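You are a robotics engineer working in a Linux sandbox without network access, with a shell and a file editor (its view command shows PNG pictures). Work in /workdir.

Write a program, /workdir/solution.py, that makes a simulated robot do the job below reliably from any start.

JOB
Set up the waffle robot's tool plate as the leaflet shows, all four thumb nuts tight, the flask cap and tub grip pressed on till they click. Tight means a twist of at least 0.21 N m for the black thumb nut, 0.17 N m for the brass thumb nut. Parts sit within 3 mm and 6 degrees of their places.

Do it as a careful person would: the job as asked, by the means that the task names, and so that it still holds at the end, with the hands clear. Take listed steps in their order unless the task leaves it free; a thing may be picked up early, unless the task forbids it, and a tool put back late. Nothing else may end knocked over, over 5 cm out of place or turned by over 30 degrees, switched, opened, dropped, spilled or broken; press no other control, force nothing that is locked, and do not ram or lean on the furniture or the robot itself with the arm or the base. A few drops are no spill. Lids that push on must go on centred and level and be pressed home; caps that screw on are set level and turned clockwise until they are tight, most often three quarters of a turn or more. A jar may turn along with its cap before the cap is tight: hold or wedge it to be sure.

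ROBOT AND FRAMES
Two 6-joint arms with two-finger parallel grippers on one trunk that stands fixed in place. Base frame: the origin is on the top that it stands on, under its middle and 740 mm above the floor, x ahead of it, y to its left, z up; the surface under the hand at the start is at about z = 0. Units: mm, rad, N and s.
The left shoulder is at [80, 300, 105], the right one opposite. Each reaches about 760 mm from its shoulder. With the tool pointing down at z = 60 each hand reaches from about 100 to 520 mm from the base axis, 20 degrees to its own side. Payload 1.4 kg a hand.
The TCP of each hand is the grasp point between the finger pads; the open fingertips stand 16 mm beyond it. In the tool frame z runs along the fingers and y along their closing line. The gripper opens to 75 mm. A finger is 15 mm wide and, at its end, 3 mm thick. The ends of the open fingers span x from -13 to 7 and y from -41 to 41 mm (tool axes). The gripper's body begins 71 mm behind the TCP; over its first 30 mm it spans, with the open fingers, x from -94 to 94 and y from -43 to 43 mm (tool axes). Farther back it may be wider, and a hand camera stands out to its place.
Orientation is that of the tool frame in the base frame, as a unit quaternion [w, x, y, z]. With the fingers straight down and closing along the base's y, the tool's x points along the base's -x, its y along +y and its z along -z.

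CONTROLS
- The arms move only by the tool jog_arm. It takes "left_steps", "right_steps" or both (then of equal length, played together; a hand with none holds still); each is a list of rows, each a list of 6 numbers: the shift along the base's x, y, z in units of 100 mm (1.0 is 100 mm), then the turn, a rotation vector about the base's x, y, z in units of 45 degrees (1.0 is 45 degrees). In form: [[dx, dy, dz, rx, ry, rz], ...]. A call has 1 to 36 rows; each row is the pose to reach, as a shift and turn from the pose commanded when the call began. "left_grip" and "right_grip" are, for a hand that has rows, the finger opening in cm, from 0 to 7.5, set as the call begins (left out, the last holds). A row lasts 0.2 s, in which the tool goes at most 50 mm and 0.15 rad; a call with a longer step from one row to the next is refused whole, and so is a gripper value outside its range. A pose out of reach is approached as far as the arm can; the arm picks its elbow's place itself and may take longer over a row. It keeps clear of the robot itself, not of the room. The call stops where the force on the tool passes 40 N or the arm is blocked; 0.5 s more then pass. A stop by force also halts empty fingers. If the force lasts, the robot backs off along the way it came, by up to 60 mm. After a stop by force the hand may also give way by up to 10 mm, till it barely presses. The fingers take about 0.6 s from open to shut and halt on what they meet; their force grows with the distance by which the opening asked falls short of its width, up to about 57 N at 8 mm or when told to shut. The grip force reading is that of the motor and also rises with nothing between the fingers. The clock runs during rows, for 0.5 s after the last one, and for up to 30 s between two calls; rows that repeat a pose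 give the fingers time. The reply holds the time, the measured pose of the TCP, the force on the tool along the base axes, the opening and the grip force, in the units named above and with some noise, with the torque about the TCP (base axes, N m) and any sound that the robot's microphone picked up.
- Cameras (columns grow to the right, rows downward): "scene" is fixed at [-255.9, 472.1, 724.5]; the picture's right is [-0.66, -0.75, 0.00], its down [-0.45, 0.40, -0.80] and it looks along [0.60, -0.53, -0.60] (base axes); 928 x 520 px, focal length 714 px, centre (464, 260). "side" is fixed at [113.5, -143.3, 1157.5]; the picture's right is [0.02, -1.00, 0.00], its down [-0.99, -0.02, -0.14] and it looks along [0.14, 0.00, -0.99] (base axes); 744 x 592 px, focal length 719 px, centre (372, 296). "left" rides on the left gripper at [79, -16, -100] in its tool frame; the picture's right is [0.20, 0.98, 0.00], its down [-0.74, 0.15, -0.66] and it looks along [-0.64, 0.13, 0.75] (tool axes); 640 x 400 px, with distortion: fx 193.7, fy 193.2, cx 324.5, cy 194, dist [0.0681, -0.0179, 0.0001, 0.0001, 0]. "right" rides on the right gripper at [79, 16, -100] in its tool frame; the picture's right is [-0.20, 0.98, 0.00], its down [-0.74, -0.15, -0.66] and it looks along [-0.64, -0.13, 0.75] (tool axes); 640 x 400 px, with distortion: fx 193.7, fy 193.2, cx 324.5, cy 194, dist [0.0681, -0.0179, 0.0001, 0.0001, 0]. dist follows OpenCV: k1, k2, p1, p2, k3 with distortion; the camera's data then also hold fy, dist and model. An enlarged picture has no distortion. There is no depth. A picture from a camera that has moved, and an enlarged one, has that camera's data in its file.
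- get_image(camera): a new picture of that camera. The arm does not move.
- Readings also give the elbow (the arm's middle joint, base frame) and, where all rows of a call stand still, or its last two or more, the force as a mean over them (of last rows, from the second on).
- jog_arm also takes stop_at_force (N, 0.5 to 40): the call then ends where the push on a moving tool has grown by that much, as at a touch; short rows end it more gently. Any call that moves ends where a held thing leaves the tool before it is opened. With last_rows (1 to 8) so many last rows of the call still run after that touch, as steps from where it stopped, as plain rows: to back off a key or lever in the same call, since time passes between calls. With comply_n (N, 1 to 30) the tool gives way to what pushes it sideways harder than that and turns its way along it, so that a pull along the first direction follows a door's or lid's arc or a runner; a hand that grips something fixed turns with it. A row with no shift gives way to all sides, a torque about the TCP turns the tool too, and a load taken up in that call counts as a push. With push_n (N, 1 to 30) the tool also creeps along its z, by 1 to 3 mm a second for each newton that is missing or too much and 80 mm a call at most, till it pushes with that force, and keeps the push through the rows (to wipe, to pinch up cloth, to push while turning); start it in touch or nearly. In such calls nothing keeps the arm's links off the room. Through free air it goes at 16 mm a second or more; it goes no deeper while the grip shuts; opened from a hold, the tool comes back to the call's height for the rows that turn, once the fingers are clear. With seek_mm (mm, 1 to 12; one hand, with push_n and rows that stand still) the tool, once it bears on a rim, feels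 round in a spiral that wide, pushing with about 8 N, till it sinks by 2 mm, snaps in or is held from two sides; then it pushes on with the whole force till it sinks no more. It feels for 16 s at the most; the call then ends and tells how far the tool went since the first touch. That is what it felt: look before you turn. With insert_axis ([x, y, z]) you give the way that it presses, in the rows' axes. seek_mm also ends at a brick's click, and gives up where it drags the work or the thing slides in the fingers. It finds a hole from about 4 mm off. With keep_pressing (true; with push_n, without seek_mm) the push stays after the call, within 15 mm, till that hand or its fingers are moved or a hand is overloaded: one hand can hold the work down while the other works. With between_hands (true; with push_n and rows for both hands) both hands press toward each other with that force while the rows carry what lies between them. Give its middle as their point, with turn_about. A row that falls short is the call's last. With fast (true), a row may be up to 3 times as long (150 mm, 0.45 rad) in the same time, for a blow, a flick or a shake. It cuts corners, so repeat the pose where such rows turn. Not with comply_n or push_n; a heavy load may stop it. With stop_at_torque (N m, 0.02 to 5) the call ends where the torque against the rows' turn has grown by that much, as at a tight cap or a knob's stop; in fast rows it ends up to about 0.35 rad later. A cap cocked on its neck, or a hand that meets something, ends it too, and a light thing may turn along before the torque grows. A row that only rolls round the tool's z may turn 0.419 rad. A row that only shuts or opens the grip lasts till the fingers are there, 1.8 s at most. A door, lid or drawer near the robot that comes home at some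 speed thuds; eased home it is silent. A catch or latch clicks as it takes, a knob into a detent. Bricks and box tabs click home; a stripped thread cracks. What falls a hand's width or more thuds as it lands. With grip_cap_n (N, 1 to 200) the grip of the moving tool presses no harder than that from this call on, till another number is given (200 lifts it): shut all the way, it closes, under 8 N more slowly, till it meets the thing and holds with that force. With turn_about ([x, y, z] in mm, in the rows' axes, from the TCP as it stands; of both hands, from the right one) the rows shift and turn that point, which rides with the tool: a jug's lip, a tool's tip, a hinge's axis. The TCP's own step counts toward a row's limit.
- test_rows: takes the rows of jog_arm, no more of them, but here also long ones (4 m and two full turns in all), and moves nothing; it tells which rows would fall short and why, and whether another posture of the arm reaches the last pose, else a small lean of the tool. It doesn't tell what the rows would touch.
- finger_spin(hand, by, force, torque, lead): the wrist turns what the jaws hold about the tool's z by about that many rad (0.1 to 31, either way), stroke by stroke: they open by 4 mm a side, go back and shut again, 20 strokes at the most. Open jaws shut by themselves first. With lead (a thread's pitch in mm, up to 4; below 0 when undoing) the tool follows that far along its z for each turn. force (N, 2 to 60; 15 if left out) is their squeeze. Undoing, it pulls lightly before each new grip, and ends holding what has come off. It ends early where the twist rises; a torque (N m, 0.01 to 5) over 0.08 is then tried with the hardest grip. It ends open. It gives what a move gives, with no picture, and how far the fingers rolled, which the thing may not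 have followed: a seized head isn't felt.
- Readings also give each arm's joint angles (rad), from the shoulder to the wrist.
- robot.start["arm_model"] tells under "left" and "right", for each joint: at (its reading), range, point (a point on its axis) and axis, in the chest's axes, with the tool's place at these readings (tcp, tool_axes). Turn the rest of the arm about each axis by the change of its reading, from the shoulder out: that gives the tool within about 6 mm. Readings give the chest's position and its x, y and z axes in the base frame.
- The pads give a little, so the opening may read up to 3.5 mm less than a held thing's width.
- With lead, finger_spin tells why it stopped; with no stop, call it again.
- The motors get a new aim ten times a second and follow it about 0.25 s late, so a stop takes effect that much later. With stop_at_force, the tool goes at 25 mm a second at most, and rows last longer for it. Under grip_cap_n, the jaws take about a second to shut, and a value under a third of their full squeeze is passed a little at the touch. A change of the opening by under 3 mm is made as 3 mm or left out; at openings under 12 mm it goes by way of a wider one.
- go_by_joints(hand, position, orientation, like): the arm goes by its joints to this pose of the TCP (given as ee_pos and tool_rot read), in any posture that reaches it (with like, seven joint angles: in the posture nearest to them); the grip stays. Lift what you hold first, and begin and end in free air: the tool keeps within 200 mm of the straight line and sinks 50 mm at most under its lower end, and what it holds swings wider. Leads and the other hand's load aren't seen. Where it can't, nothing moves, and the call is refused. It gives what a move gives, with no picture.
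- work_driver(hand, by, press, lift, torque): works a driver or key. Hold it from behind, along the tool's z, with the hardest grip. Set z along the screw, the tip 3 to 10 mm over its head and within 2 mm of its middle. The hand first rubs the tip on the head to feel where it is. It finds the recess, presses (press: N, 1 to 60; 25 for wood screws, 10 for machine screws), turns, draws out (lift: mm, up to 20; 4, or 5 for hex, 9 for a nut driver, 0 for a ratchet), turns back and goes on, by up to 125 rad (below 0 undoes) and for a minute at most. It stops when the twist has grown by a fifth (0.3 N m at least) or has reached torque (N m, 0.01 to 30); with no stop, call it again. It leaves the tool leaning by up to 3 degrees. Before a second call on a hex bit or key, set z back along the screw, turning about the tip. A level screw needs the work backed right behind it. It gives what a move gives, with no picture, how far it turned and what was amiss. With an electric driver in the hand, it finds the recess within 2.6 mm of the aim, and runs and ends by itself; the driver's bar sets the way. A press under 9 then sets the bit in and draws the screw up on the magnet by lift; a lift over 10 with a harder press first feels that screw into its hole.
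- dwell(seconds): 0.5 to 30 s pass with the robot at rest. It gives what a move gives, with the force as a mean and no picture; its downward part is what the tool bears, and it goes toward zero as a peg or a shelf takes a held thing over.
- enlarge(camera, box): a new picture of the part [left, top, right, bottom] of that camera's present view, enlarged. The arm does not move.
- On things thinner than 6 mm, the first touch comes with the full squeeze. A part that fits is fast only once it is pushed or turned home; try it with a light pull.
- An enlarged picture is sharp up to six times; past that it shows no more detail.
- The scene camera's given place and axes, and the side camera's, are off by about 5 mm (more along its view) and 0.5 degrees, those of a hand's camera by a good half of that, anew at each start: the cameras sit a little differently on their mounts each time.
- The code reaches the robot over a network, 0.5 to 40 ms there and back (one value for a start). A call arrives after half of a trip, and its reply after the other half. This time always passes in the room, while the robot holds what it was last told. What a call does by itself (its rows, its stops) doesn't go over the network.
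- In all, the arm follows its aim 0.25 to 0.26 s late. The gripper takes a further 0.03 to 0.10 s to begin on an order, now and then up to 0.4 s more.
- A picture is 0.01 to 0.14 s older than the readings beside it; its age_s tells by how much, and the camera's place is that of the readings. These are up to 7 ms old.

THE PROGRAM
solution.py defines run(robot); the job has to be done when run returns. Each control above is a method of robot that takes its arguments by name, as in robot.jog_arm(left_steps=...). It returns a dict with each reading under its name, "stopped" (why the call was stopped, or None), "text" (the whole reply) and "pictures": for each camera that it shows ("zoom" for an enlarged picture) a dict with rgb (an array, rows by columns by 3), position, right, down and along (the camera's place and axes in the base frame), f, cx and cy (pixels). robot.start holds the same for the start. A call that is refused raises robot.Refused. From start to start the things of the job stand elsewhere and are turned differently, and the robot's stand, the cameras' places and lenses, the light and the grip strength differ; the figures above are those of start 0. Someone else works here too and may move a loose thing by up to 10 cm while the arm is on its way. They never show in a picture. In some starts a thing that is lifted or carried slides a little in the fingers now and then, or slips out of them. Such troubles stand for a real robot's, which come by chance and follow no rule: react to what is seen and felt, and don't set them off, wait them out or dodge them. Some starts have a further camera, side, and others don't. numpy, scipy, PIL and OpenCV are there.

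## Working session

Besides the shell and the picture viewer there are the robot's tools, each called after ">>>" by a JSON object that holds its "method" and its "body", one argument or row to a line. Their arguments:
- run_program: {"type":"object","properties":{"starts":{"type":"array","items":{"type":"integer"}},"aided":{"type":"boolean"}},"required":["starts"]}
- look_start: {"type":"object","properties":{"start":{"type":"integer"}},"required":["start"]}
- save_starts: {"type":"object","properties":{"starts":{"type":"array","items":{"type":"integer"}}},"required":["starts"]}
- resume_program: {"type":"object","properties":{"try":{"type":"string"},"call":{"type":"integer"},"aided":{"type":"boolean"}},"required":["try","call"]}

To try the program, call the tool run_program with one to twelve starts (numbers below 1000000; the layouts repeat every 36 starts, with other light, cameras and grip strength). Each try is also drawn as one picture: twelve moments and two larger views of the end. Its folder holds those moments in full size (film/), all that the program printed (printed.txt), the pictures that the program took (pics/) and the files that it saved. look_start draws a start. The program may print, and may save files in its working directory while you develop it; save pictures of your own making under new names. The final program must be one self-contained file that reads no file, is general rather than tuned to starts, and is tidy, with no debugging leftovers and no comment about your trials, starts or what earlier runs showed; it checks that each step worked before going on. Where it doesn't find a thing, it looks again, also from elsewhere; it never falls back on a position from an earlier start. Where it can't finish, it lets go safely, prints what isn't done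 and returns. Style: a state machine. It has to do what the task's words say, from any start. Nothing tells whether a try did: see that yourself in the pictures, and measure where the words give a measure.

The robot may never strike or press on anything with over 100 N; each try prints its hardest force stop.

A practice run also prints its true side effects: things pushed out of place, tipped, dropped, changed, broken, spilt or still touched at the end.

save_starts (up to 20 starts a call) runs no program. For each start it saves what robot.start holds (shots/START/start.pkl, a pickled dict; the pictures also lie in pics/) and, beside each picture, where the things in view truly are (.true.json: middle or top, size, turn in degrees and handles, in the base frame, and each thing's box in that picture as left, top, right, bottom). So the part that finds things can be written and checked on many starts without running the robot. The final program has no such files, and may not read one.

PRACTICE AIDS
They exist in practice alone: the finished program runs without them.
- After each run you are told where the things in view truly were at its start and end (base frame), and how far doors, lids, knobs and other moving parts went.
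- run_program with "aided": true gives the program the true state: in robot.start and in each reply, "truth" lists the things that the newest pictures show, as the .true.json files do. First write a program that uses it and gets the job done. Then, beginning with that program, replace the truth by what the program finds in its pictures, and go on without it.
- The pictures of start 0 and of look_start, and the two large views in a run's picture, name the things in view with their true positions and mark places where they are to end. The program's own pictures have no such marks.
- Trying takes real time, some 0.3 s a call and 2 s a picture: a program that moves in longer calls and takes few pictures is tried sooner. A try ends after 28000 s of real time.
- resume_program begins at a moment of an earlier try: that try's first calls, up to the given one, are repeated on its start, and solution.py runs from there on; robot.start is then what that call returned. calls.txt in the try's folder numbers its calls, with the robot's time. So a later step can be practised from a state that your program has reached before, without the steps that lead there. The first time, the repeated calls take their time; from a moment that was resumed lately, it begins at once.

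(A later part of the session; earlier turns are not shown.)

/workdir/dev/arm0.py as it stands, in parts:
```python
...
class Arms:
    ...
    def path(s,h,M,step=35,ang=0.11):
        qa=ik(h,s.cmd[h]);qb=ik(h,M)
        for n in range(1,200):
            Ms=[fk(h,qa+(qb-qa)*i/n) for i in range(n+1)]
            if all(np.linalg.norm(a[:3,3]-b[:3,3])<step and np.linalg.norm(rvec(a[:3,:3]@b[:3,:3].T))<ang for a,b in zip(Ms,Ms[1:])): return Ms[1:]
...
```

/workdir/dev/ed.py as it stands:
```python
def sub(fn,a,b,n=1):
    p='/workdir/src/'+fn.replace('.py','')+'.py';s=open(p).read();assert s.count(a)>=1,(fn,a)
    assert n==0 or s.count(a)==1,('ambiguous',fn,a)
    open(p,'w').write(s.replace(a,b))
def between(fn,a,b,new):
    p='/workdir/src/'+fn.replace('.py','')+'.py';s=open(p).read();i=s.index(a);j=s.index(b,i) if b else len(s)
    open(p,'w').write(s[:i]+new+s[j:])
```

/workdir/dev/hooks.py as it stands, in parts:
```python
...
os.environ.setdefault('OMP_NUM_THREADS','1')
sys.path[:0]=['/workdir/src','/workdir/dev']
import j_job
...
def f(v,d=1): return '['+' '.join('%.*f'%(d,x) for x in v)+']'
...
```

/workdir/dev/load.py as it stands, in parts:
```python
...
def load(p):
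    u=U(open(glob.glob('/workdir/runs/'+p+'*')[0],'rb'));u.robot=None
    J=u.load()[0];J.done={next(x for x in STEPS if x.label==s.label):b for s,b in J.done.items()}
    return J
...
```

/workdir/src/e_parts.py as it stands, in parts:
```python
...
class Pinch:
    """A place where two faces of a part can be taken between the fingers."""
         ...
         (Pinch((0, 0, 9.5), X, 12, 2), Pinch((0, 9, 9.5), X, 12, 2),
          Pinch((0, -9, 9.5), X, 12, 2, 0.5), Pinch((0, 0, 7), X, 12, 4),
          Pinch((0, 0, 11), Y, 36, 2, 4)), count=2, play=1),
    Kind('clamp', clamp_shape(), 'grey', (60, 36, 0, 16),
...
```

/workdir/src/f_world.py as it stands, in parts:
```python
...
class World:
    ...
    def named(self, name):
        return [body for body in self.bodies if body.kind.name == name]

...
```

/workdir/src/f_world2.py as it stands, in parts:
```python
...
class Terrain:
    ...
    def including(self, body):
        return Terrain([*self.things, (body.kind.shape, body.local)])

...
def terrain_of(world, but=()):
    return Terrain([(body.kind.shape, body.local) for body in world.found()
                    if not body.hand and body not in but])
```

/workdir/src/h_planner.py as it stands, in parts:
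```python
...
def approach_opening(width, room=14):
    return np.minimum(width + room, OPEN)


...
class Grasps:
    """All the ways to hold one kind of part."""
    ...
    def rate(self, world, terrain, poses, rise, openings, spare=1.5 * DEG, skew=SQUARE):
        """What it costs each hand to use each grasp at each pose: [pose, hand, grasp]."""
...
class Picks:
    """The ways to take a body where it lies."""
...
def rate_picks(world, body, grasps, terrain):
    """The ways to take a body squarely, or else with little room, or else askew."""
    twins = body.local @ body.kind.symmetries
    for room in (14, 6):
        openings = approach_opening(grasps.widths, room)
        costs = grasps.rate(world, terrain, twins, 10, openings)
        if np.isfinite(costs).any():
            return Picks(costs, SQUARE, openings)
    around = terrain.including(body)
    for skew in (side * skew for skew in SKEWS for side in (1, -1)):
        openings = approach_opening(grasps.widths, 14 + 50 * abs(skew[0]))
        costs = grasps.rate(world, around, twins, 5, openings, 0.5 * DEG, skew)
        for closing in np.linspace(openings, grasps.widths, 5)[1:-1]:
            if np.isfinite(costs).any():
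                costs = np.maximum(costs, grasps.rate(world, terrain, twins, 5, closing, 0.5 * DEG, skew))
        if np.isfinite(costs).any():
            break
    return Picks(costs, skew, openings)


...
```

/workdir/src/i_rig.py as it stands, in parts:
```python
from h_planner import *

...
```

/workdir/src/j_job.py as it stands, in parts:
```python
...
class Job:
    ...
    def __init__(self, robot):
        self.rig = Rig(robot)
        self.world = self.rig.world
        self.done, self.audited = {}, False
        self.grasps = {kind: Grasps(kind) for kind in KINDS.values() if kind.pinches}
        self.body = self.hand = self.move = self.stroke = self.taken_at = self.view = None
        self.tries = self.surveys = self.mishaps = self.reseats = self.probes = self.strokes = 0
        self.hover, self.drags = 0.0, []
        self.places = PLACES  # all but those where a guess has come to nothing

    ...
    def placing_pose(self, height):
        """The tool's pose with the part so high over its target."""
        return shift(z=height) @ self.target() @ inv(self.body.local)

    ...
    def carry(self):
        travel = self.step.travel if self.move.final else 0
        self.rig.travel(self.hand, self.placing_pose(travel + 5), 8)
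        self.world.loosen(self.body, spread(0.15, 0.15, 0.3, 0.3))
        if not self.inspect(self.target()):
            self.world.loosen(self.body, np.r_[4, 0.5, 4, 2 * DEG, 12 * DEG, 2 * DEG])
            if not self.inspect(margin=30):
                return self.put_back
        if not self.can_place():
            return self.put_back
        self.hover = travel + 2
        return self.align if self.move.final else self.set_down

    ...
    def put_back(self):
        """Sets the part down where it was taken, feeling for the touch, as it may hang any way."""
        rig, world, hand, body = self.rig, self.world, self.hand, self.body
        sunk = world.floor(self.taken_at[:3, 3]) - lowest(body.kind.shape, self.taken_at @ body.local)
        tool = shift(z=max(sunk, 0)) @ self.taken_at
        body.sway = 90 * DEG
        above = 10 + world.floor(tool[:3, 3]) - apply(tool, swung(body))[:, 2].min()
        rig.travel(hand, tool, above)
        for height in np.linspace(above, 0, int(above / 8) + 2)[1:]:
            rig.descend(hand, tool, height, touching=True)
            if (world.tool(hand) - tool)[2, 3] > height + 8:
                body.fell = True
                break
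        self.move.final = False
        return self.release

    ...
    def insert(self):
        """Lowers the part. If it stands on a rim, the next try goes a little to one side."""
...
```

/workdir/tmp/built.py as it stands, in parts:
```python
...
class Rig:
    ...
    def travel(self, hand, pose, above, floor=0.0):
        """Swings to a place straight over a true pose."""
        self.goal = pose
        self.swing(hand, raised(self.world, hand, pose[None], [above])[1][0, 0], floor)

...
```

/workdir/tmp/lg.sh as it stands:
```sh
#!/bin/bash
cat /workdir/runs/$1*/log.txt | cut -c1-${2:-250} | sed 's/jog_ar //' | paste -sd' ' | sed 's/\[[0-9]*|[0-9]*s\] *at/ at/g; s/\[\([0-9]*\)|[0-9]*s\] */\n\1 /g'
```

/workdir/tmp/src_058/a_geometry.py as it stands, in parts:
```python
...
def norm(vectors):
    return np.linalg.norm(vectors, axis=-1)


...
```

```bash
cd /workdir; cat > tmp/e67.py <<'EOF'
import sys;sys.path.insert(0,'/workdir/dev')
from ed import *
sub('e_parts','''Pinch((0, -9, 9.5), X, 12, 2, 0.5), Pinch((0, 0, 7), X, 12, 4),
          Pinch((0, 0, 11), Y, 36, 2, 4)), count=2, play=1),''','''Pinch((0, -9, 9.5), X, 12, 2, 0.5), Pinch((0, 0, 7), X, 12, 4),
          Pinch((0, -15, 7), X, 12, 4, 3)), count=2, play=1),''')
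EOF
python3 tmp/e67.py; cat > tmp/t153.py <<'EOF'
import sys;sys.path.insert(0,'/workdir/dev')
from load import *
for st in ('s0370','s0410'):
    J=load('058_start153/'+st);w=J.world;w.shunned=[]
    b=min(w.named('skewer'),key=lambda b:b.local[0,3]);g=Grasps(KINDS['skewer']);T=terrain_of(w,but=[b])
    print(st,f(b.local[:3,3]))
    tw_=b.local@b.kind.symmetries
    for sk in [SQUARE]+[s*k for k in SKEWS for s in (1,-1)]:
        c=g.rate(w,T.including(b) if sk.any() else T,tw_,5,approach_opening(g.widths,14+50*abs(sk[0])),0.5*DEG,sk)
        print(f(sk/DEG,0),[(int(np.isfinite(c[:,i]).sum()),round(float(c[:,i].min()),1), f(g.centres[c[0,i].argmin()])) for i in (0,1)])
EOF
python3 tmp/t153.py; cat dev/hooks.py | head -150
```

```text
s0370 [102.2 192.3 0.0]
[0 0] [(3, 6.6, '[0.0 -15.0 7.0 1.0]'), (0, inf, '[0.0 0.0 9.5 1.0]')]
[0 10] [(8, 4.4, '[0.0 -9.0 9.5 1.0]'), (3, 4.2, '[0.0 -15.0 7.0 1.0]')]
[-0 -10] [(0, inf, '[0.0 0.0 9.5 1.0]'), (0, inf, '[0.0 0.0 9.5 1.0]')]
[10 0] [(0, inf, '[0.0 0.0 9.5 1.0]'), (0, inf, '[0.0 0.0 9.5 1.0]')]
[-10 -0] [(8, 5.5, '[0.0 -15.0 7.0 1.0]'), (0, inf, '[0.0 0.0 9.5 1.0]')]
[0 20] [(9, 3.5, '[0.0 -9.0 9.5 1.0]'), (7, 1.7, '[0.0 9.0 9.5 1.0]')]
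[-0 -20] [(9, 4.3, '[0.0 9.0 9.5 1.0]'), (5, 1.7, '[0.0 9.0 9.5 1.0]')]
[20 0] [(0, inf, '[0.0 0.0 9.5 1.0]'), (0, inf, '[0.0 0.0 9.5 1.0]')]
[-20 -0] [(15, 2.6, '[0.0 -9.0 9.5 1.0]'), (0, inf, '[0.0 0.0 9.5 1.0]')]
[30 0] [(0, inf, '[0.0 0.0 9.5 1.0]'), (0, inf, '[0.0 0.0 9.5 1.0]')]
[-30 -0] [(8, 2.1, '[0.0 -9.0 9.5 1.0]'), (19, 1.6, '[0.0 -9.0 9.5 1.0]')]
[40 0] [(0, inf, '[0.0 0.0 9.5 1.0]'), (0, inf, '[0.0 0.0 9.5 1.0]')]
[-40 -0] [(10, 1.4, '[0.0 0.0 9.5 1.0]'), (30, 1.0, '[0.0 0.0 9.5 1.0]')]
s0410 [86.1 196.3 -0.1]
[0 0] [(0, inf, '[0.0 0.0 9.5 1.0]'), (0, inf, '[0.0 0.0 9.5 1.0]')]
[0 10] [(0, inf, '[0.0 0.0 9.5 1.0]'), (0, inf, '[0.0 0.0 9.5 1.0]')]
[-0 -10] [(0, inf, '[0.0 0.0 9.5 1.0]'), (0, inf, '[0.0 0.0 9.5 1.0]')]
[10 0] [(0, inf, '[0.0 0.0 9.5 1.0]'), (0, inf, '[0.0 0.0 9.5 1.0]')]
[-10 -0] [(0, inf, '[0.0 0.0 9.5 1.0]'), (0, inf, '[0.0 0.0 9.5 1.0]')]
[0 20] [(9, 3.9, '[0.0 0.0 9.5 1.0]'), (9, 1.9, '[0.0 9.0 9.5 1.0]')]
[-0 -20] [(6, 4.9, '[0.0 0.0 9.5 1.0]'), (6, 1.9, '[0.0 0.0 9.5 1.0]')]
[20 0] [(0, inf, '[0.0 0.0 9.5 1.0]'), (0, inf, '[0.0 0.0 9.5 1.0]')]
[-20 -0] [(0, inf, '[0.0 0.0 9.5 1.0]'), (0, inf, '[0.0 0.0 9.5 1.0]')]
[30 0] [(0, inf, '[0.0 0.0 9.5 1.0]'), (0, inf, '[0.0 0.0 9.5 1.0]')]
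[-30 -0] [(3, 3.2, '[0.0 -9.0 9.5 1.0]'), (6, 2.2, '[0.0 -9.0 9.5 1.0]')]
[40 0] [(0, inf, '[0.0 0.0 9.5 1.0]'), (0, inf, '[0.0 0.0 9.5 1.0]')]
[-40 -0] [(4, 1.8, '[0.0 -9.0 9.5 1.0]'), (8, 1.9, '[0.0 -9.0 9.5 1.0]')]
"""Development wrapper: logs calls, states and annotated views; supports resuming."""
import sys,os,time,pickle,json,traceback,copy,re
os.environ.setdefault('OMP_NUM_THREADS','1')
sys.path[:0]=['/workdir/src','/workdir/dev']
import j_job
from j_job import *
from data import draw
from PIL import Image
CFG=json.load(open('/workdir/dev/cfg.json'))
T0=time.time();LOG=None;N=[0];V=[0]
def log(*a):
    LOG.write('[%d|%ds] '%(N[0],time.time()-T0)+' '.join(str(x) for x in a)+'\n');LOG.flush()
def f(v,d=1): return '['+' '.join('%.*f'%(d,x) for x in v)+']'
def tw(t): return f(t[:3])+f(t[3:]/DEG)
STD=re.compile(r'^(t|(left|right)_[a-z_ ]+|chest [a-z]+|(left|right) joints allow.*):')
class Proxy:
    def __init__(s,r): s.r=r;s.start=r.start;s.Refused=r.Refused
    def __getattr__(s,n):
        if n.startswith('__'): raise AttributeError(n)
        def call(**k):
            N[0]+=1
            try: r=getattr(s.r,n)(**k)
            except s.Refused as e: log('!! REFUSED',n,str(e)[:300]);raise
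            if n not in('enlarge','get_image'):
                h=k.get('hand') or ('left' if 'left_steps' in k else 'right')
                extra=' | '.join(l for l in r['text'].split('\n') if l and not STD.match(l))
                o={a:(round(b,2) if isinstance(b,float) else b) for a,b in k.items() if not a.endswith('steps') and a!='hand'}
                rows=k.get(h+'_steps')
                if h+'_ee_pos' in r: log('   ',n[:6],h[0],len(rows) if rows else '',f(np.array(rows[-1][:3])*100) if rows else '',o or '','->',f(r[h+'_ee_pos']),'F',f(r[h+'_force'],0),'M',f(r[h+'_moment'],2),'gap',r[h+'_finger_gap'],r[h+'_gripper_force'],(r['stopped'] or '')[:90],extra[:60] if r['stopped'] else extra,'t%d'%r['t'])
                elif 'every row' not in r['text']: log('   ',n,r['text'][:400])
                if r.get('truth'): TRUTH[:]=r['truth']
            return r
        return call
TRUTH=[]
_obs=World.observe
class PW(pickle.Pickler):
    def persistent_id(s,o):
        if isinstance(o,Kind): return ('kind',o.name)
def observe(w,v):
    if V[0]<CFG.get('worlds',0):
        c,v.cache=v.cache,{}
        with open('w%03d.pkl'%(V[0]+1),'wb') as o: PW(o).dump((w,v))
        v.cache=c
    S=_obs(w,v);V[0]+=1
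    log('  view',V[0],v.camera,' '.join('%s %.2f'%(b.kind.name,s) for b,s in S.items()))
    if CFG.get('pics',1):
        im=draw(w,v,1);Image.fromarray(im).save('v%03d.jpg'%V[0],quality=85)
    if CFG.get('keep'): pickle.dump((v.camera,v.rgb,v.given,v.focal,v.centre,v.pose,v.screens and [m for _,m in v.screens],[(b.kind.name,w.pose(b),b.hand) for b in w.found()]),open('v%03d.pkl'%V[0],'wb'))
    J=JOB[0]
    if J.body is not None and J.move is not None and J.body.hand and J.steps: log('      held err',tw(twist_between(J.target(),w.pose(J.body))),'slide',tw(twist_between(inv(J.move.grasp),J.body.local)))
    return S
World.observe=observe
_abs=World._absorb
def absorb(w,v,b,fit,gate):
    r=_abs(w,v,b,fit,gate)
    if not r and fit.support>0.6: log('      gated',b.kind.name,'%.2f %d'%(fit.support,gate))
    return r
World._absorb=absorb
_play=Rig.play
RNG=[None];DROP=[0,0]
def play(rig,hand,rows,*a,**k):
    if DROP[0] and rig.load(hand) and len(rows)>5:
        DROP[0]=0;DROP[1]+=1;n=len(rows);b=rig.load(hand)
        i=RNG[0].integers(3,min(14,n-2)) if RNG[0].random()<0.5 else RNG[0].integers(3,n-2)
        if CFG.get('drop_at'): i=int(CFG['drop_at']*(n-3))
        _play(rig,hand,rows[:i],True)
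        log('!! DROP',b.kind.name,'row %d of %d at'%(i,n),f(rig.world.pose(b)[:3,3],0))
        w=b.width;b.width=0
        _play(rig,hand,rows[i:i+2],True,w+7);_play(rig,hand,[],True,0);b.width=w
        raise Slipped
    try: return _play(rig,hand,rows,*a,**k)
    finally:
        if len(rows): log('      at',f((read_pose(rig.reply,hand)-tool_pose(hand,rows[-1]))[:3,3]))
Rig.play=play
_add=Hunt.add
def add(h,v,places):
    t=time.time();r=_add(h,v,places);log('      hunt',h.kind.name,len(h.poses),'poses ->',None if r is None else f(r.pose[:3,3])+f(rotvec(r.pose)/DEG,0)+' %.2f %d %s'%(r.support,r.evidence,r.certain),'%ds'%(time.time()-t));return r
Hunt.add=add
LEFT=[17];JOB=[None];DROPPED=[]
class P(pickle.Pickler):
    def persistent_id(s,o):
        if isinstance(o,Kind): return ('kind',o.name)
        if isinstance(o,Proxy): return ('robot',)
        if isinstance(o,View): return ('none',)
        if isinstance(o,Grasps): return ('grasps',o.kind.name)
class U(pickle.Unpickler):
    def persistent_load(s,p):
        if p[0]=='robot': return s.robot
        if p[0]=='none': return None
        k=KINDS.get(p[1],OPEN_FINGERS)
        return k if p[0]=='kind' else Grasps(k)
def save(J,name):
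    with open('s%04d_%s.pkl'%(N[0],name),'wb') as o: P(o).dump((J,V[0]))
def wrap(name):
    fn=getattr(Job,name)
    def state(J,*a):
        if not a:
            with open('s%04d_%s.pkl'%(N[0],name),'wb') as o: P(o).dump((J,V[0])) if name in CFG.get('save',['choose','press','lose_load','search','put_back','back_off']) else None
            if not os.path.getsize(o.name): os.remove(o.name)
        m=J.move;info=''
        if name=='approach':
            T=J.grasp_pose();info='%s %s w%d+%d tilt %d skew %s at %s -> %s'%(J.body.kind.name,m.hand,m.width,m.opening-m.width,np.degrees(np.arcsin(-T[2,0])),'%d,%d'%tuple(np.round(m.skew/DEG)) if m.skew.any() else 0,f(J.body.local[:3,3],0),'final' if m.final else f(m.target[:3,3],0))
        if name=='audit': info=' '.join('%s %s %.1f'%(b.kind.name,f((b.local-J.goal(st))[:3,3]),b.kind.mismatch(b.local,J.goal(st))[1]/DEG) for st,b in J.done.items())
        if name=='finish': info=' '.join('%s %s %.1f'%(b.kind.name,f((b.local-J.goal(st))[:3,3]),b.kind.mismatch(b.local,J.goal(st))[1]/DEG) for st,b in J.done.items() if b.local is not None)
        if name=='choose' and J.steps:
            info='%s try %d missing %s'%(J.step.label,J.tries,[b.kind.name for b in J.world.missing()])
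            if J.step.label==CFG.get('stop') or CFG.get('steps') and len(J.steps)<=LEFT[0]-CFG['steps']: log('STOP');return None
        if name in('release','press','insert') and J.body.hand: info=tw(twist_between(J.target(),J.world.pose(J.body)))
        if name in('check','run_down','tighten','reach_nut'): info=f((J.body.local-J.goal())[:3,3])+' %.1f'%(J.body.kind.mismatch(J.body.local,J.goal())[1]/DEG)
        log(name.upper(),info)
        DROP[0]=0
        if name=='carry' and CFG.get('drop'):
            p=CFG['drop'] if not isinstance(CFG['drop'],dict) else CFG['drop'].get(J.body.kind.name,CFG['drop'].get('*',0))
            if J.body not in DROPPED and DROP[1]<CFG.get('most_drops',99):
                DROPPED.append(J.body);DROP[0]=RNG[0].random()<p
        try: r=fn(J,*a)
        except (Slipped,Blocked) as e: log('!!',type(e).__name__);raise
        return r
    def outer(J,*a):
        return state(J,*a)
    outer.__name__=name
    setattr(Job,name,outer)
src=open('/workdir/src/j_job.py').read()
STATES=re.findall(r'def (\w+)\(self\)',src[src.index('# -- the states'):])
for n in STATES:
    if n not in CFG.get('nolog',[]): wrap(n)
def run(robot):
    global LOG,T0
    LOG=open('log.txt','w');T0=time.time();N[0]=V[0]=0;R=Proxy(robot)
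    RNG[0]=np.random.default_rng(int(time.time()*1e3)+os.getpid());DROP[:]=0,0;DROPPED[:]=[]
    try:
        if CFG.get('resume') and robot.start.get('t',0)>0:
            if isinstance(CFG['resume'],list):
                def far(p):
                    u=U(open('/workdir/runs/'+p,'rb'));u.robot=R;r=u.load()[0].rig.reply
                    return sum(norm(np.array(r[h+'_ee_pos'])-robot.start[h+'_ee_pos']) for h in SIDES)+abs(r['t']-robot.start['t'])/20
                CFG['resume']=min(CFG['resume'],key=far);log('resume',CFG['resume'])
            u=U(open('/workdir/runs/'+CFG['resume'],'rb'));u.robot=R;J,V[0]=u.load();JOB[0]=J
            m=re.search(r's(\d+)_(\w+)\.pkl',CFG['resume']);N[0]=int(m[1]);first=getattr(J,CFG.get('state') or m[2])
            if J.move is not None and np.ndim(J.move.skew)==0: J.move.skew=np.array([J.move.skew,0])
            for o,d in ((J,dict(done={},audited=False,view=None,reseats=0,places=PLACES)),(J.world,dict(shunned=[])),(J.rig,dict(clicked=False,goal=np.eye(4),shift_sums={h:0.02*np.eye(6,7) for h in SIDES}))):
                for a,b in d.items(): o.__dict__.setdefault(a,b)
            J.done={next(x for x in STEPS if x.label==s.label):b for s,b in J.done.items()}
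            LEFT[0]=len(J.steps)
            if CFG.get('script'): exec(open(CFG['script']).read(),dict(globals(),J=J,R=R));return
            J.survey=first;J.run()
        else:
            J=JOB[0]=Job(R)
            if CFG.get('skip'): STEPS[:]=[s for s in STEPS if not any(k in s.label for k in CFG['skip'])]
            if CFG.get('script'): J.survey();exec(open(CFG['script']).read(),dict(globals(),J=J,R=R))
```

```bash
cd /workdir; cat > tmp/e68.py <<'EOF'
import sys;sys.path.insert(0,'/workdir/dev')
from ed import *
sub('h_planner','''    around = terrain.including(body)
    for skew in''','''    around, askew = terrain.including(body), []
    for skew in''')
sub('h_planner','''        if np.isfinite(costs).any():
            break
    return Picks(costs, skew, openings)
''','''        askew.append(Picks(costs, skew, openings))
    return min(askew, key=lambda picks: picks.costs.min() + 8 * norm(picks.skew))
''')
EOF
python3 tmp/e68.py; echo '{"keep":0,"resume":["058_start153/s0370_choose.pkl","058_start153/s0410_choose.pkl"],"steps":2}' > dev/cfg.json
```

```text
(no output)
```

>>> {"method": "resume_program", "body": {
  "try": "058_start153",
  "call": 370
}}

```text
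start 153: the program ran to its end; ended at 748 s after 110 calls; force stops 0; side effects: none; picture: runs/061_start153/film.png
truly, at the start (base frame, mm): fork dock middle [228.0, 81.0, 6.0], turned -77.0 degrees; flask holder middle [403.0, 116.0, 18.0], turned -76.0 degrees; tub cradle middle [290.0, -370.0, 8.0], turned -81.0 degrees; fork body middle [368.0, 201.0, 23.0], turned 2.0 degrees; fork skewer middle [59.0, 180.0, 6.0], turned 106.0 degrees; fork skewer middle [403.0, 336.0, 6.0], turned -36.0 degrees; fork clamp middle [452.0, 213.0, 8.0], turned 178.0 degrees; small flask middle [436.0, -305.0, 46.0], turned -171.0 degrees; small batter tub middle [170.0, -504.0, 23.0], turned -54.0 degrees; corded pull block middle [488.0, -394.0, 16.0], turned 163.0 degrees; oil brush middle [359.0, -525.0, 36.0], turned 19.0 degrees; black thumb nut middle [434.0, -14.0, 8.0], turned -15.0 degrees; black thumb nut middle [159.0, -198.0, 8.0], turned 169.0 degrees; black thumb nut middle [464.0, -223.0, 8.0], turned -155.0 degrees; brass thumb nut middle [449.0, -478.0, 8.0], turned -119.0 degrees; flask cap middle [449.0, -96.0, 9.0], turned 4.0 degrees
truly, at the end (base frame, mm): fork dock middle [276.0, -25.0, 18.0], turned -90.0 degrees; flask holder middle [278.0, -115.0, 30.0], turned -90.0 degrees; tub cradle middle [315.0, -200.0, 20.0], turned -90.0 degrees; fork body middle [303.0, -25.0, 38.0], turned 90.0 degrees; fork skewer middle [347.0, -5.0, 32.0], turned 90.0 degrees; fork skewer middle [347.0, -44.0, 32.0], turned -90.0 degrees; fork clamp middle [452.0, 213.0, 8.0], turned 178.0 degrees; small flask middle [436.0, -305.0, 46.0], turned -171.0 degrees; small batter tub middle [170.0, -504.0, 23.0], turned -54.0 degrees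; corded pull block middle [488.0, -394.0, 16.0], turned 163.0 degrees; oil brush middle [359.0, -525.0, 36.0], turned 19.0 degrees; black thumb nut middle [237.0, -115.0, 30.0], turned -57.0 degrees; black thumb nut middle [237.0, -200.0, 30.0], turned -131.0 degrees; black thumb nut middle [237.0, -25.0, 30.0], turned 27.0 degrees; brass thumb nut middle [449.0, -478.0, 8.0], turned -119.0 degrees; flask cap middle [449.0, -96.0, 9.0], turned 4.0 degrees
real 243 cpu 42 MB 246
```

```bash
cd /workdir; tmp/lg.sh 061_start153 220 | grep -v "test_rows" | head -75; grep -c test_rows runs/061_start153/log.txt
```

```text
0 resume 058_start153/s0370_choose.pkl 
370 CHOOSE left skewer try 0 missing [] 
373 l 26 [-111.4 556.6 229.9]  -> [193.9 538.2 305.7] F [1 0 -1] M [0.04 0.00 0.02] gap 64.7 0.0   t576  at [-3.6 -0.0 1.8] 
377 APPROACH skewer right w12+40 tilt -20 skew -30,0 at [102 192 0] -> [349 -427 0] 
378 r 36 [-82.6 730.4 -185.0]  -> [111.3 192.5 121.2] F [-4 -11 -2] M [0.05 0.05 0.04] gap 33.1 0.0   t585  at [-3.0 -1.6 -1.4] 
379 r 1 [0.0 0.0 0.0] {'right_grip': 5.22} -> [111.3 192.6 120.8] F [2 4 2] M [-0.02 0.00 0.04] gap 52.3 0.1   t587 
380 view 99 right skewer 0.98 
381 r 5 [0.8 2.3 -63.6]  -> [112.1 196.7 57.5] F [3 7 0] M [-0.01 0.07 0.02] gap 52.3 0.0   t589  at [-0.1 1.6 -0.4] 
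382 view 100 right skewer 0.94 
383 r 2 [-0.3 0.3 -18.4]  -> [111.0 196.2 37.9] F [3 8 1] M [0.01 0.07 -0.01] gap 52.3 0.1   t590  at [-0.5 0.5 -0.0] 
384 view 101 right skewer 0.93 
384 GRASP  
385 r 1 [0.2 -0.7 -5.8]  -> [111.5 194.8 31.3] F [-1 -5 -1] M [0.02 0.01 -0.04] gap 52.3 0.0   t591  at [0.1 -1.0 -0.8] 
386 r 1 [-0.1 0.4 0.5]  -> [112.1 196.3 32.7] F [1 1 1] M [0.00 0.04 0.03] gap 52.3 0.1   t591  at [0.7 0.5 0.6] 
387 r 1 [-1.1 -0.1 -6.3]  -> [111.6 195.7 27.6] F [1 2 1] M [-0.05 0.01 -0.03] gap 52.3 0.0   t592  at [0.2 -0.2 -0.5] 
388 r 1 [0.0 0.0 0.0] {'grip_cap_n': 200.0, 'right_grip': 0.0} -> [110.8 188.7 25.1] F [-1 -4 0] M [0.03 0.06 0.16] gap 11.3 53.6   t593 
389 r 2 [-0.6 -8.0 6.8]  -> [110.8 186.0 32.3] F [-2 -7 -2] M [-0.01 0.03 0.07] gap 10.9 53.8   t594  at [-0.1 -2.5 -0.8] 
390 view 102 right skewer 0.97 
390 held err [-249.3 613.0 7.4][-5.2 6.5 131.7] slide [4.3 -1.4 -1.4][4.6 -2.6 -0.6] 
390 CARRY  
391 r 26 [322.2 -292.2 68.3]  -> [428.9 -104.9 99.9] F [6 2 2] M [-0.03 0.03 0.02] gap 10.5 53.5   t600 
392 r 26 [-101.9 -332.8 -76.7]  -> [334.0 -434.0 30.3] F [-2 0 6] M [0.24 -0.27 0.01] gap 10.5 54.2   t606  at [2.4 0.8 4.7] 
393 view 103 right brass 0.93 plate 0.74 brush 0.92 skewer 0.96 
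393 held err [-0.3 0.0 15.2][-8.1 10.2 -2.7] slide [-0.0 -0.8 -0.3][3.6 -17.9 1.1] 
393 PUT_BACK  
394 r 30 [76.3 402.7 126.9]  -> [407.9 -34.8 153.0] F [-6 -3 -2] M [-0.02 -0.02 -0.03] gap 10.5 54.3   t613 
395 r 30 [-293.0 221.5 -20.8]  -> [114.1 186.8 131.1] F [1 0 -1] M [0.00 0.07 -0.01] gap 10.5 54.1   t619  at [0.5 -0.2 -5.2] 
396 r 1 [-1.0 0.0 1.8]  -> [113.3 186.5 131.4] F [3 6 2] M [-0.05 -0.01 -0.03] gap 10.5 54.1   t620  at [-0.4 -1.2 -2.5] 
397 r 1 [0.1 1.0 -8.8]  -> [114.0 186.3 122.4] F [2 8 3] M [-0.07 -0.02 -0.05] gap 10.5 54.6   t621  at [0.5 -1.7 -3.8] 
398 r 1 [-0.8 -0.7 -6.6]  -> [113.1 185.6 118.4] F [-3 -8 -2] M [0.02 -0.01 0.00] gap 10.5 54.1   t621  at [-0.2 -2.2 -0.1] 
399 r 1 [0.1 1.2 -8.9]  -> [112.4 186.8 109.0] F [2 3 1] M [-0.06 -0.03 0.03] gap 10.5 53.7   t622  at [-0.8 -1.3 -1.7] 
400 r 1 [0.3 -1.1 -7.2]  -> [111.9 186.3 102.7] F [-3 -6 -2] M [0.02 0.02 0.01] gap 10.5 54.3   t623  at [-1.1 -1.6 -0.2] 
401 r 1 [-0.2 1.1 -8.4]  -> [109.2 186.4 96.1] F [0 4 3] M [0.00 0.12 0.05] gap 10.5 53.9   t624  at [-3.7 -1.7 1.0] 
402 r 1 [-0.2 -1.2 -7.1]  -> [108.0 186.9 93.0] F [-2 -8 2] M [0.10 0.24 0.03] gap 10.5 54.0   t624  at [-4.6 -0.9 5.5] 
403 r 2 [0.3 1.0 -6.4]  -> [105.4 186.8 90.3] F [0 -1 6] M [0.03 0.37 0.01] gap 10.5 53.9   t625  at [-7.1 -1.3 10.6] 
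403 RELEASE [-255.3 616.0 63.5][-19.2 -2.8 128.7] 
404 r 1 [0.0 0.0 0.0] {'right_grip': 1.7} -> [110.3 186.7 79.9] F [-0 -3 -2] M [0.05 0.06 0.00] gap 16.8 0.0   t626 
405 r 4 [-2.5 -2.7 27.2]  -> [111.0 185.7 104.2] F [0 1 -2] M [0.02 -0.03 0.00] gap 16.8 0.0   t627  at [0.2 -0.6 -3.5] 
406 view 104 right skewer 0.14 
406 SEARCH  
408 r 28 [-68.1 -20.1 92.6]  -> [40.8 165.7 202.0] F [-1 -5 -2] M [0.03 0.05 0.01] gap 16.8 0.0   t634  at [-1.6 -0.1 1.0] 
413 view 105 right  
413 hunt skewer 15 poses -> [29.6 240.7 10.4][4 -5 1] 0.67 15 False 3s 
416 r 36 [105.9 24.0 -17.3]  -> [148.1 188.2 179.9] F [2 7 3] M [-0.05 0.01 0.03] gap 16.8 0.1   t646  at [1.7 -1.6 -3.7] 
417 view 106 right skewer 0.96 
417 hunt skewer 25 poses -> None 3s 
419 r 28 [9.6 -33.5 18.0]  -> [157.5 155.1 200.6] F [-0 -9 -4] M [0.01 -0.02 -0.02] gap 16.8 0.1   t657  at [-0.7 -0.6 -0.4] 
424 view 107 right plate 1.00 
424 hunt skewer 42 poses -> [127.1 116.7 -4.1][18 2 171] 0.94 56 False 7s 
426 r 19 [-2.9 -92.2 296.4]  -> [155.0 65.9 498.4] F [-1 -0 -1] M [0.00 -0.02 0.04] gap 16.8 0.0   t669 
427 r 18 [-35.7 -31.5 -327.0]  -> [118.9 33.3 170.6] F [-2 -5 -2] M [0.03 -0.01 0.00] gap 16.8 0.0   t673  at [0.4 1.8 1.1] 
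432 view 108 right body 0.96 dock 0.86 plate 0.98 nut 0.84 holder 0.99 nut 0.83 
432 hunt skewer 62 poses -> [130.3 116.9 0.1][2 0 171] 0.95 120 True 11s 
432 CHOOSE left skewer try 1 missing [] 
433 r 35 [77.3 -572.7 135.6]  -> [196.7 -538.9 303.3] F [2 -2 4] M [0.06 0.03 0.05] gap 16.8 0.1   t693  at [-0.8 -0.7 -0.6] 
435 APPROACH skewer left w12+14 tilt 0 skew 0 at [130 117 0] -> final 
436 l 25 [-63.1 -417.8 -182.8]  -> [131.6 118.3 120.8] F [0 -1 1] M [0.06 -0.01 0.02] gap 64.7 0.1   t699  at [-1.7 -1.8 -3.5] 
437 l 1 [0.0 0.0 0.0] {'left_grip': 2.6} -> [131.6 118.5 120.9] F [0 -0 0] M [0.00 -0.04 0.02] gap 25.7 0.2   t700 
438 view 109 left dock 0.67 plate 0.90 body 0.97 nut 0.75 skewer 0.92 
439 l 5 [1.2 2.5 -65.7]  -> [131.7 121.5 56.4] F [1 -0 2] M [0.01 0.03 -0.03] gap 25.7 0.0   t702  at [-0.4 0.6 1.3] 
440 view 110 left skewer 0.91 plate 0.86 
441 l 2 [0.3 -0.8 -21.3]  -> [133.2 120.5 34.7] F [-0 -0 1] M [0.00 -0.01 0.02] gap 25.7 0.0   t703  at [0.7 -0.3 -0.4] 
442 view 111 left skewer 0.87 plate 0.81 
442 GRASP  
443 l 1 [-0.0 0.5 -5.8]  -> [133.8 121.4 29.0] F [-0 -1 2] M [0.07 -0.07 0.04] gap 25.7 0.1   t704  at [0.9 0.3 0.0] 
444 l 1 [-0.7 -0.1 0.0]  -> [132.4 120.8 29.1] F [-0 -0 1] M [0.01 0.02 -0.02] gap 25.7 0.0   t705  at [-0.4 -0.3 0.1] 
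445 l 1 [0.2 0.0 -4.1]  -> [132.7 121.0 26.3] F [0 1 2] M [0.06 -0.02 0.00] gap 25.7 0.0   t705  at [0.0 0.0 1.3] 
446 l 1 [0.0 0.0 0.0] {'grip_cap_n': 200.0, 'left_grip': 0.0} -> [132.1 121.1 25.9] F [0 1 2] M [0.05 0.00 0.01] gap 10.9 54.0   t706 
447 l 2 [-0.6 0.6 10.8]  -> [131.1 122.0 34.5] F [0 0 -2] M [-0.05 -0.03 -0.05] gap 10.9 54.2   t707  at [-1.1 0.8 0.6] 
448 view 112 left plate 0.89 skewer 0.92 
448 held err [-175.2 123.8 -17.8][-1.3 -0.9 -98.9] slide [-0.5 0.0 0.9][0.2 -1.0 -0.1] 
448 CARRY  
449 l 25 [173.3 -124.4 32.1]  -> [303.8 -3.0 67.7] F [2 -2 0] M [0.05 -0.01 -0.06] gap 10.9 52.9   t713  at [-1.1 -0.1 -0.5] 
450 view 113 left body 0.98 dock 0.97 cap 0.92 holder 1.00 clamp 0.96 plate 1.00 skewer 0.89 
3
```

View /workdir/runs/061_start153/v103.jpg

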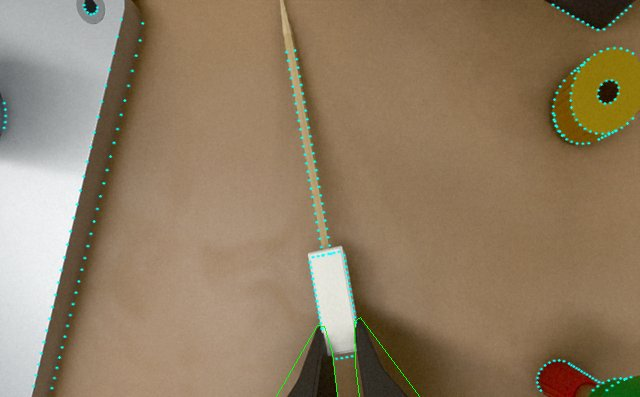

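View /workdir/runs/061_start153/film.png

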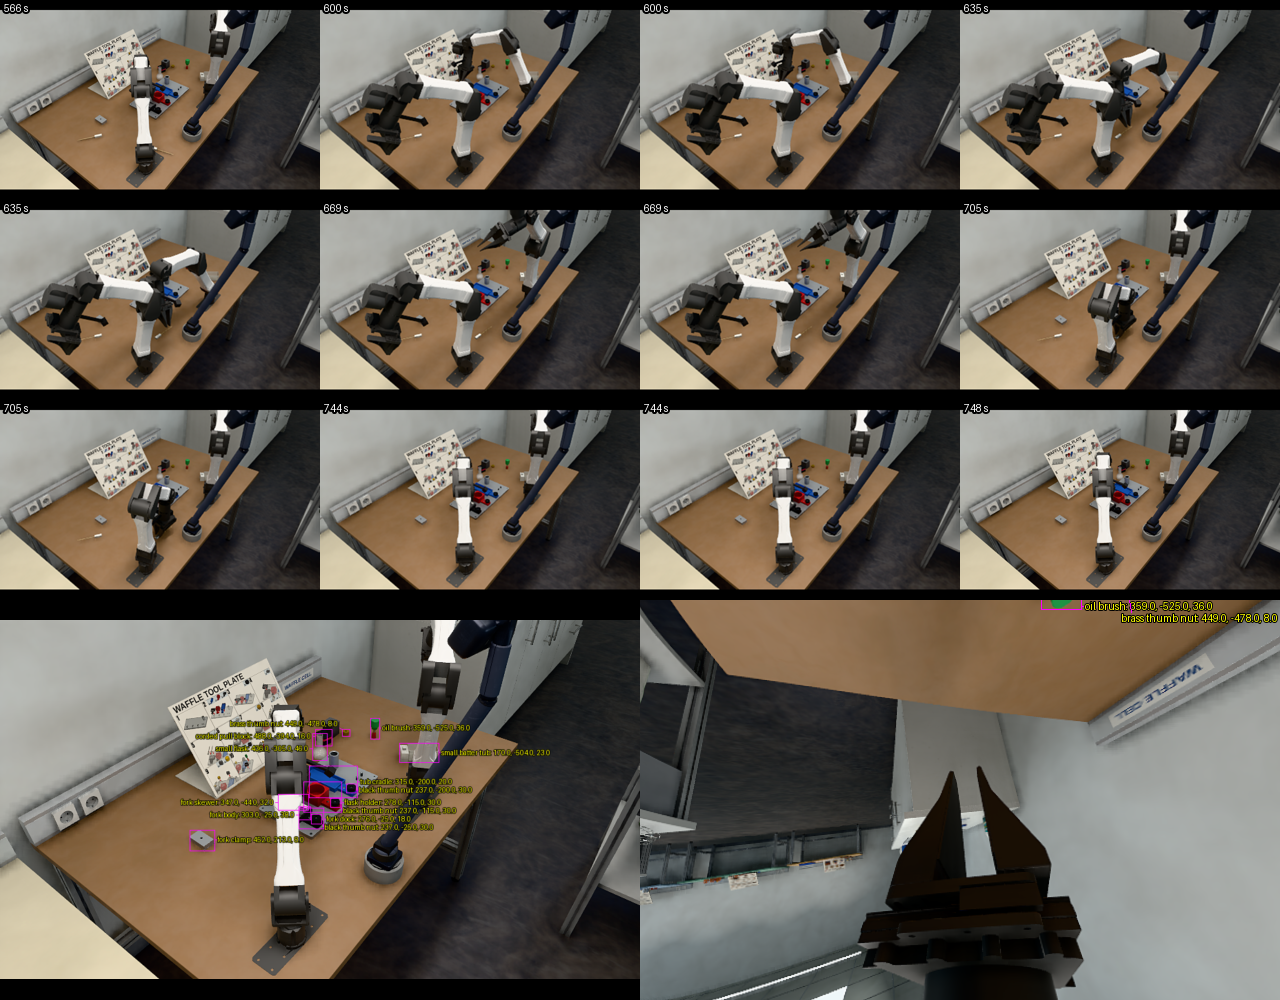

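```bash
cd /workdir; sed -i 's/taken_at/refuge/g' src/j_job.py; cat > tmp/e69.py <<'EOF'
import sys;sys.path.insert(0,'/workdir/dev')
from ed import *
sub('j_job','''        self.body = self.hand = self.move = self.stroke = self.refuge = self.view = None
''','''        self.body = self.hand = self.move = self.stroke = self.view = None
        self.refuge = None  # the tool's pose in which the held part can be left if things go wrong
''')
sub('j_job','''        self.rig.travel(self.hand, self.placing_pose(travel + 5), 8)
''','''        self.rig.travel(self.hand, self.placing_pose(travel + 5), 8)
        if not self.move.final:
            self.refuge = self.placing_pose(0)
''')
sub('j_job','''"""Sets the part down where it was taken, feeling for the touch, as it may hang any way."""''','''"""Sets the part down in a safe place, feeling for the touch, as it may hang any way."""''')
EOF
python3 tmp/e69.py; echo '{"keep":0}' > dev/cfg.json; python3 dev/build.py; awk 'length>110' tmp/built.py; cp -r src tmp/src_062
```

```text
/workdir/tmp/built.py 3033 lines
        tools = skewed(poses[at] @ self.tools[grasp], (poses[at] @ self.centres[grasp, :, None])[..., 0], skew)
            rig.trace(hand, [aside @ self.heeling_pose(*each) for each in HEEL_FIRST], 1.5, 0.03, touching=True)
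```

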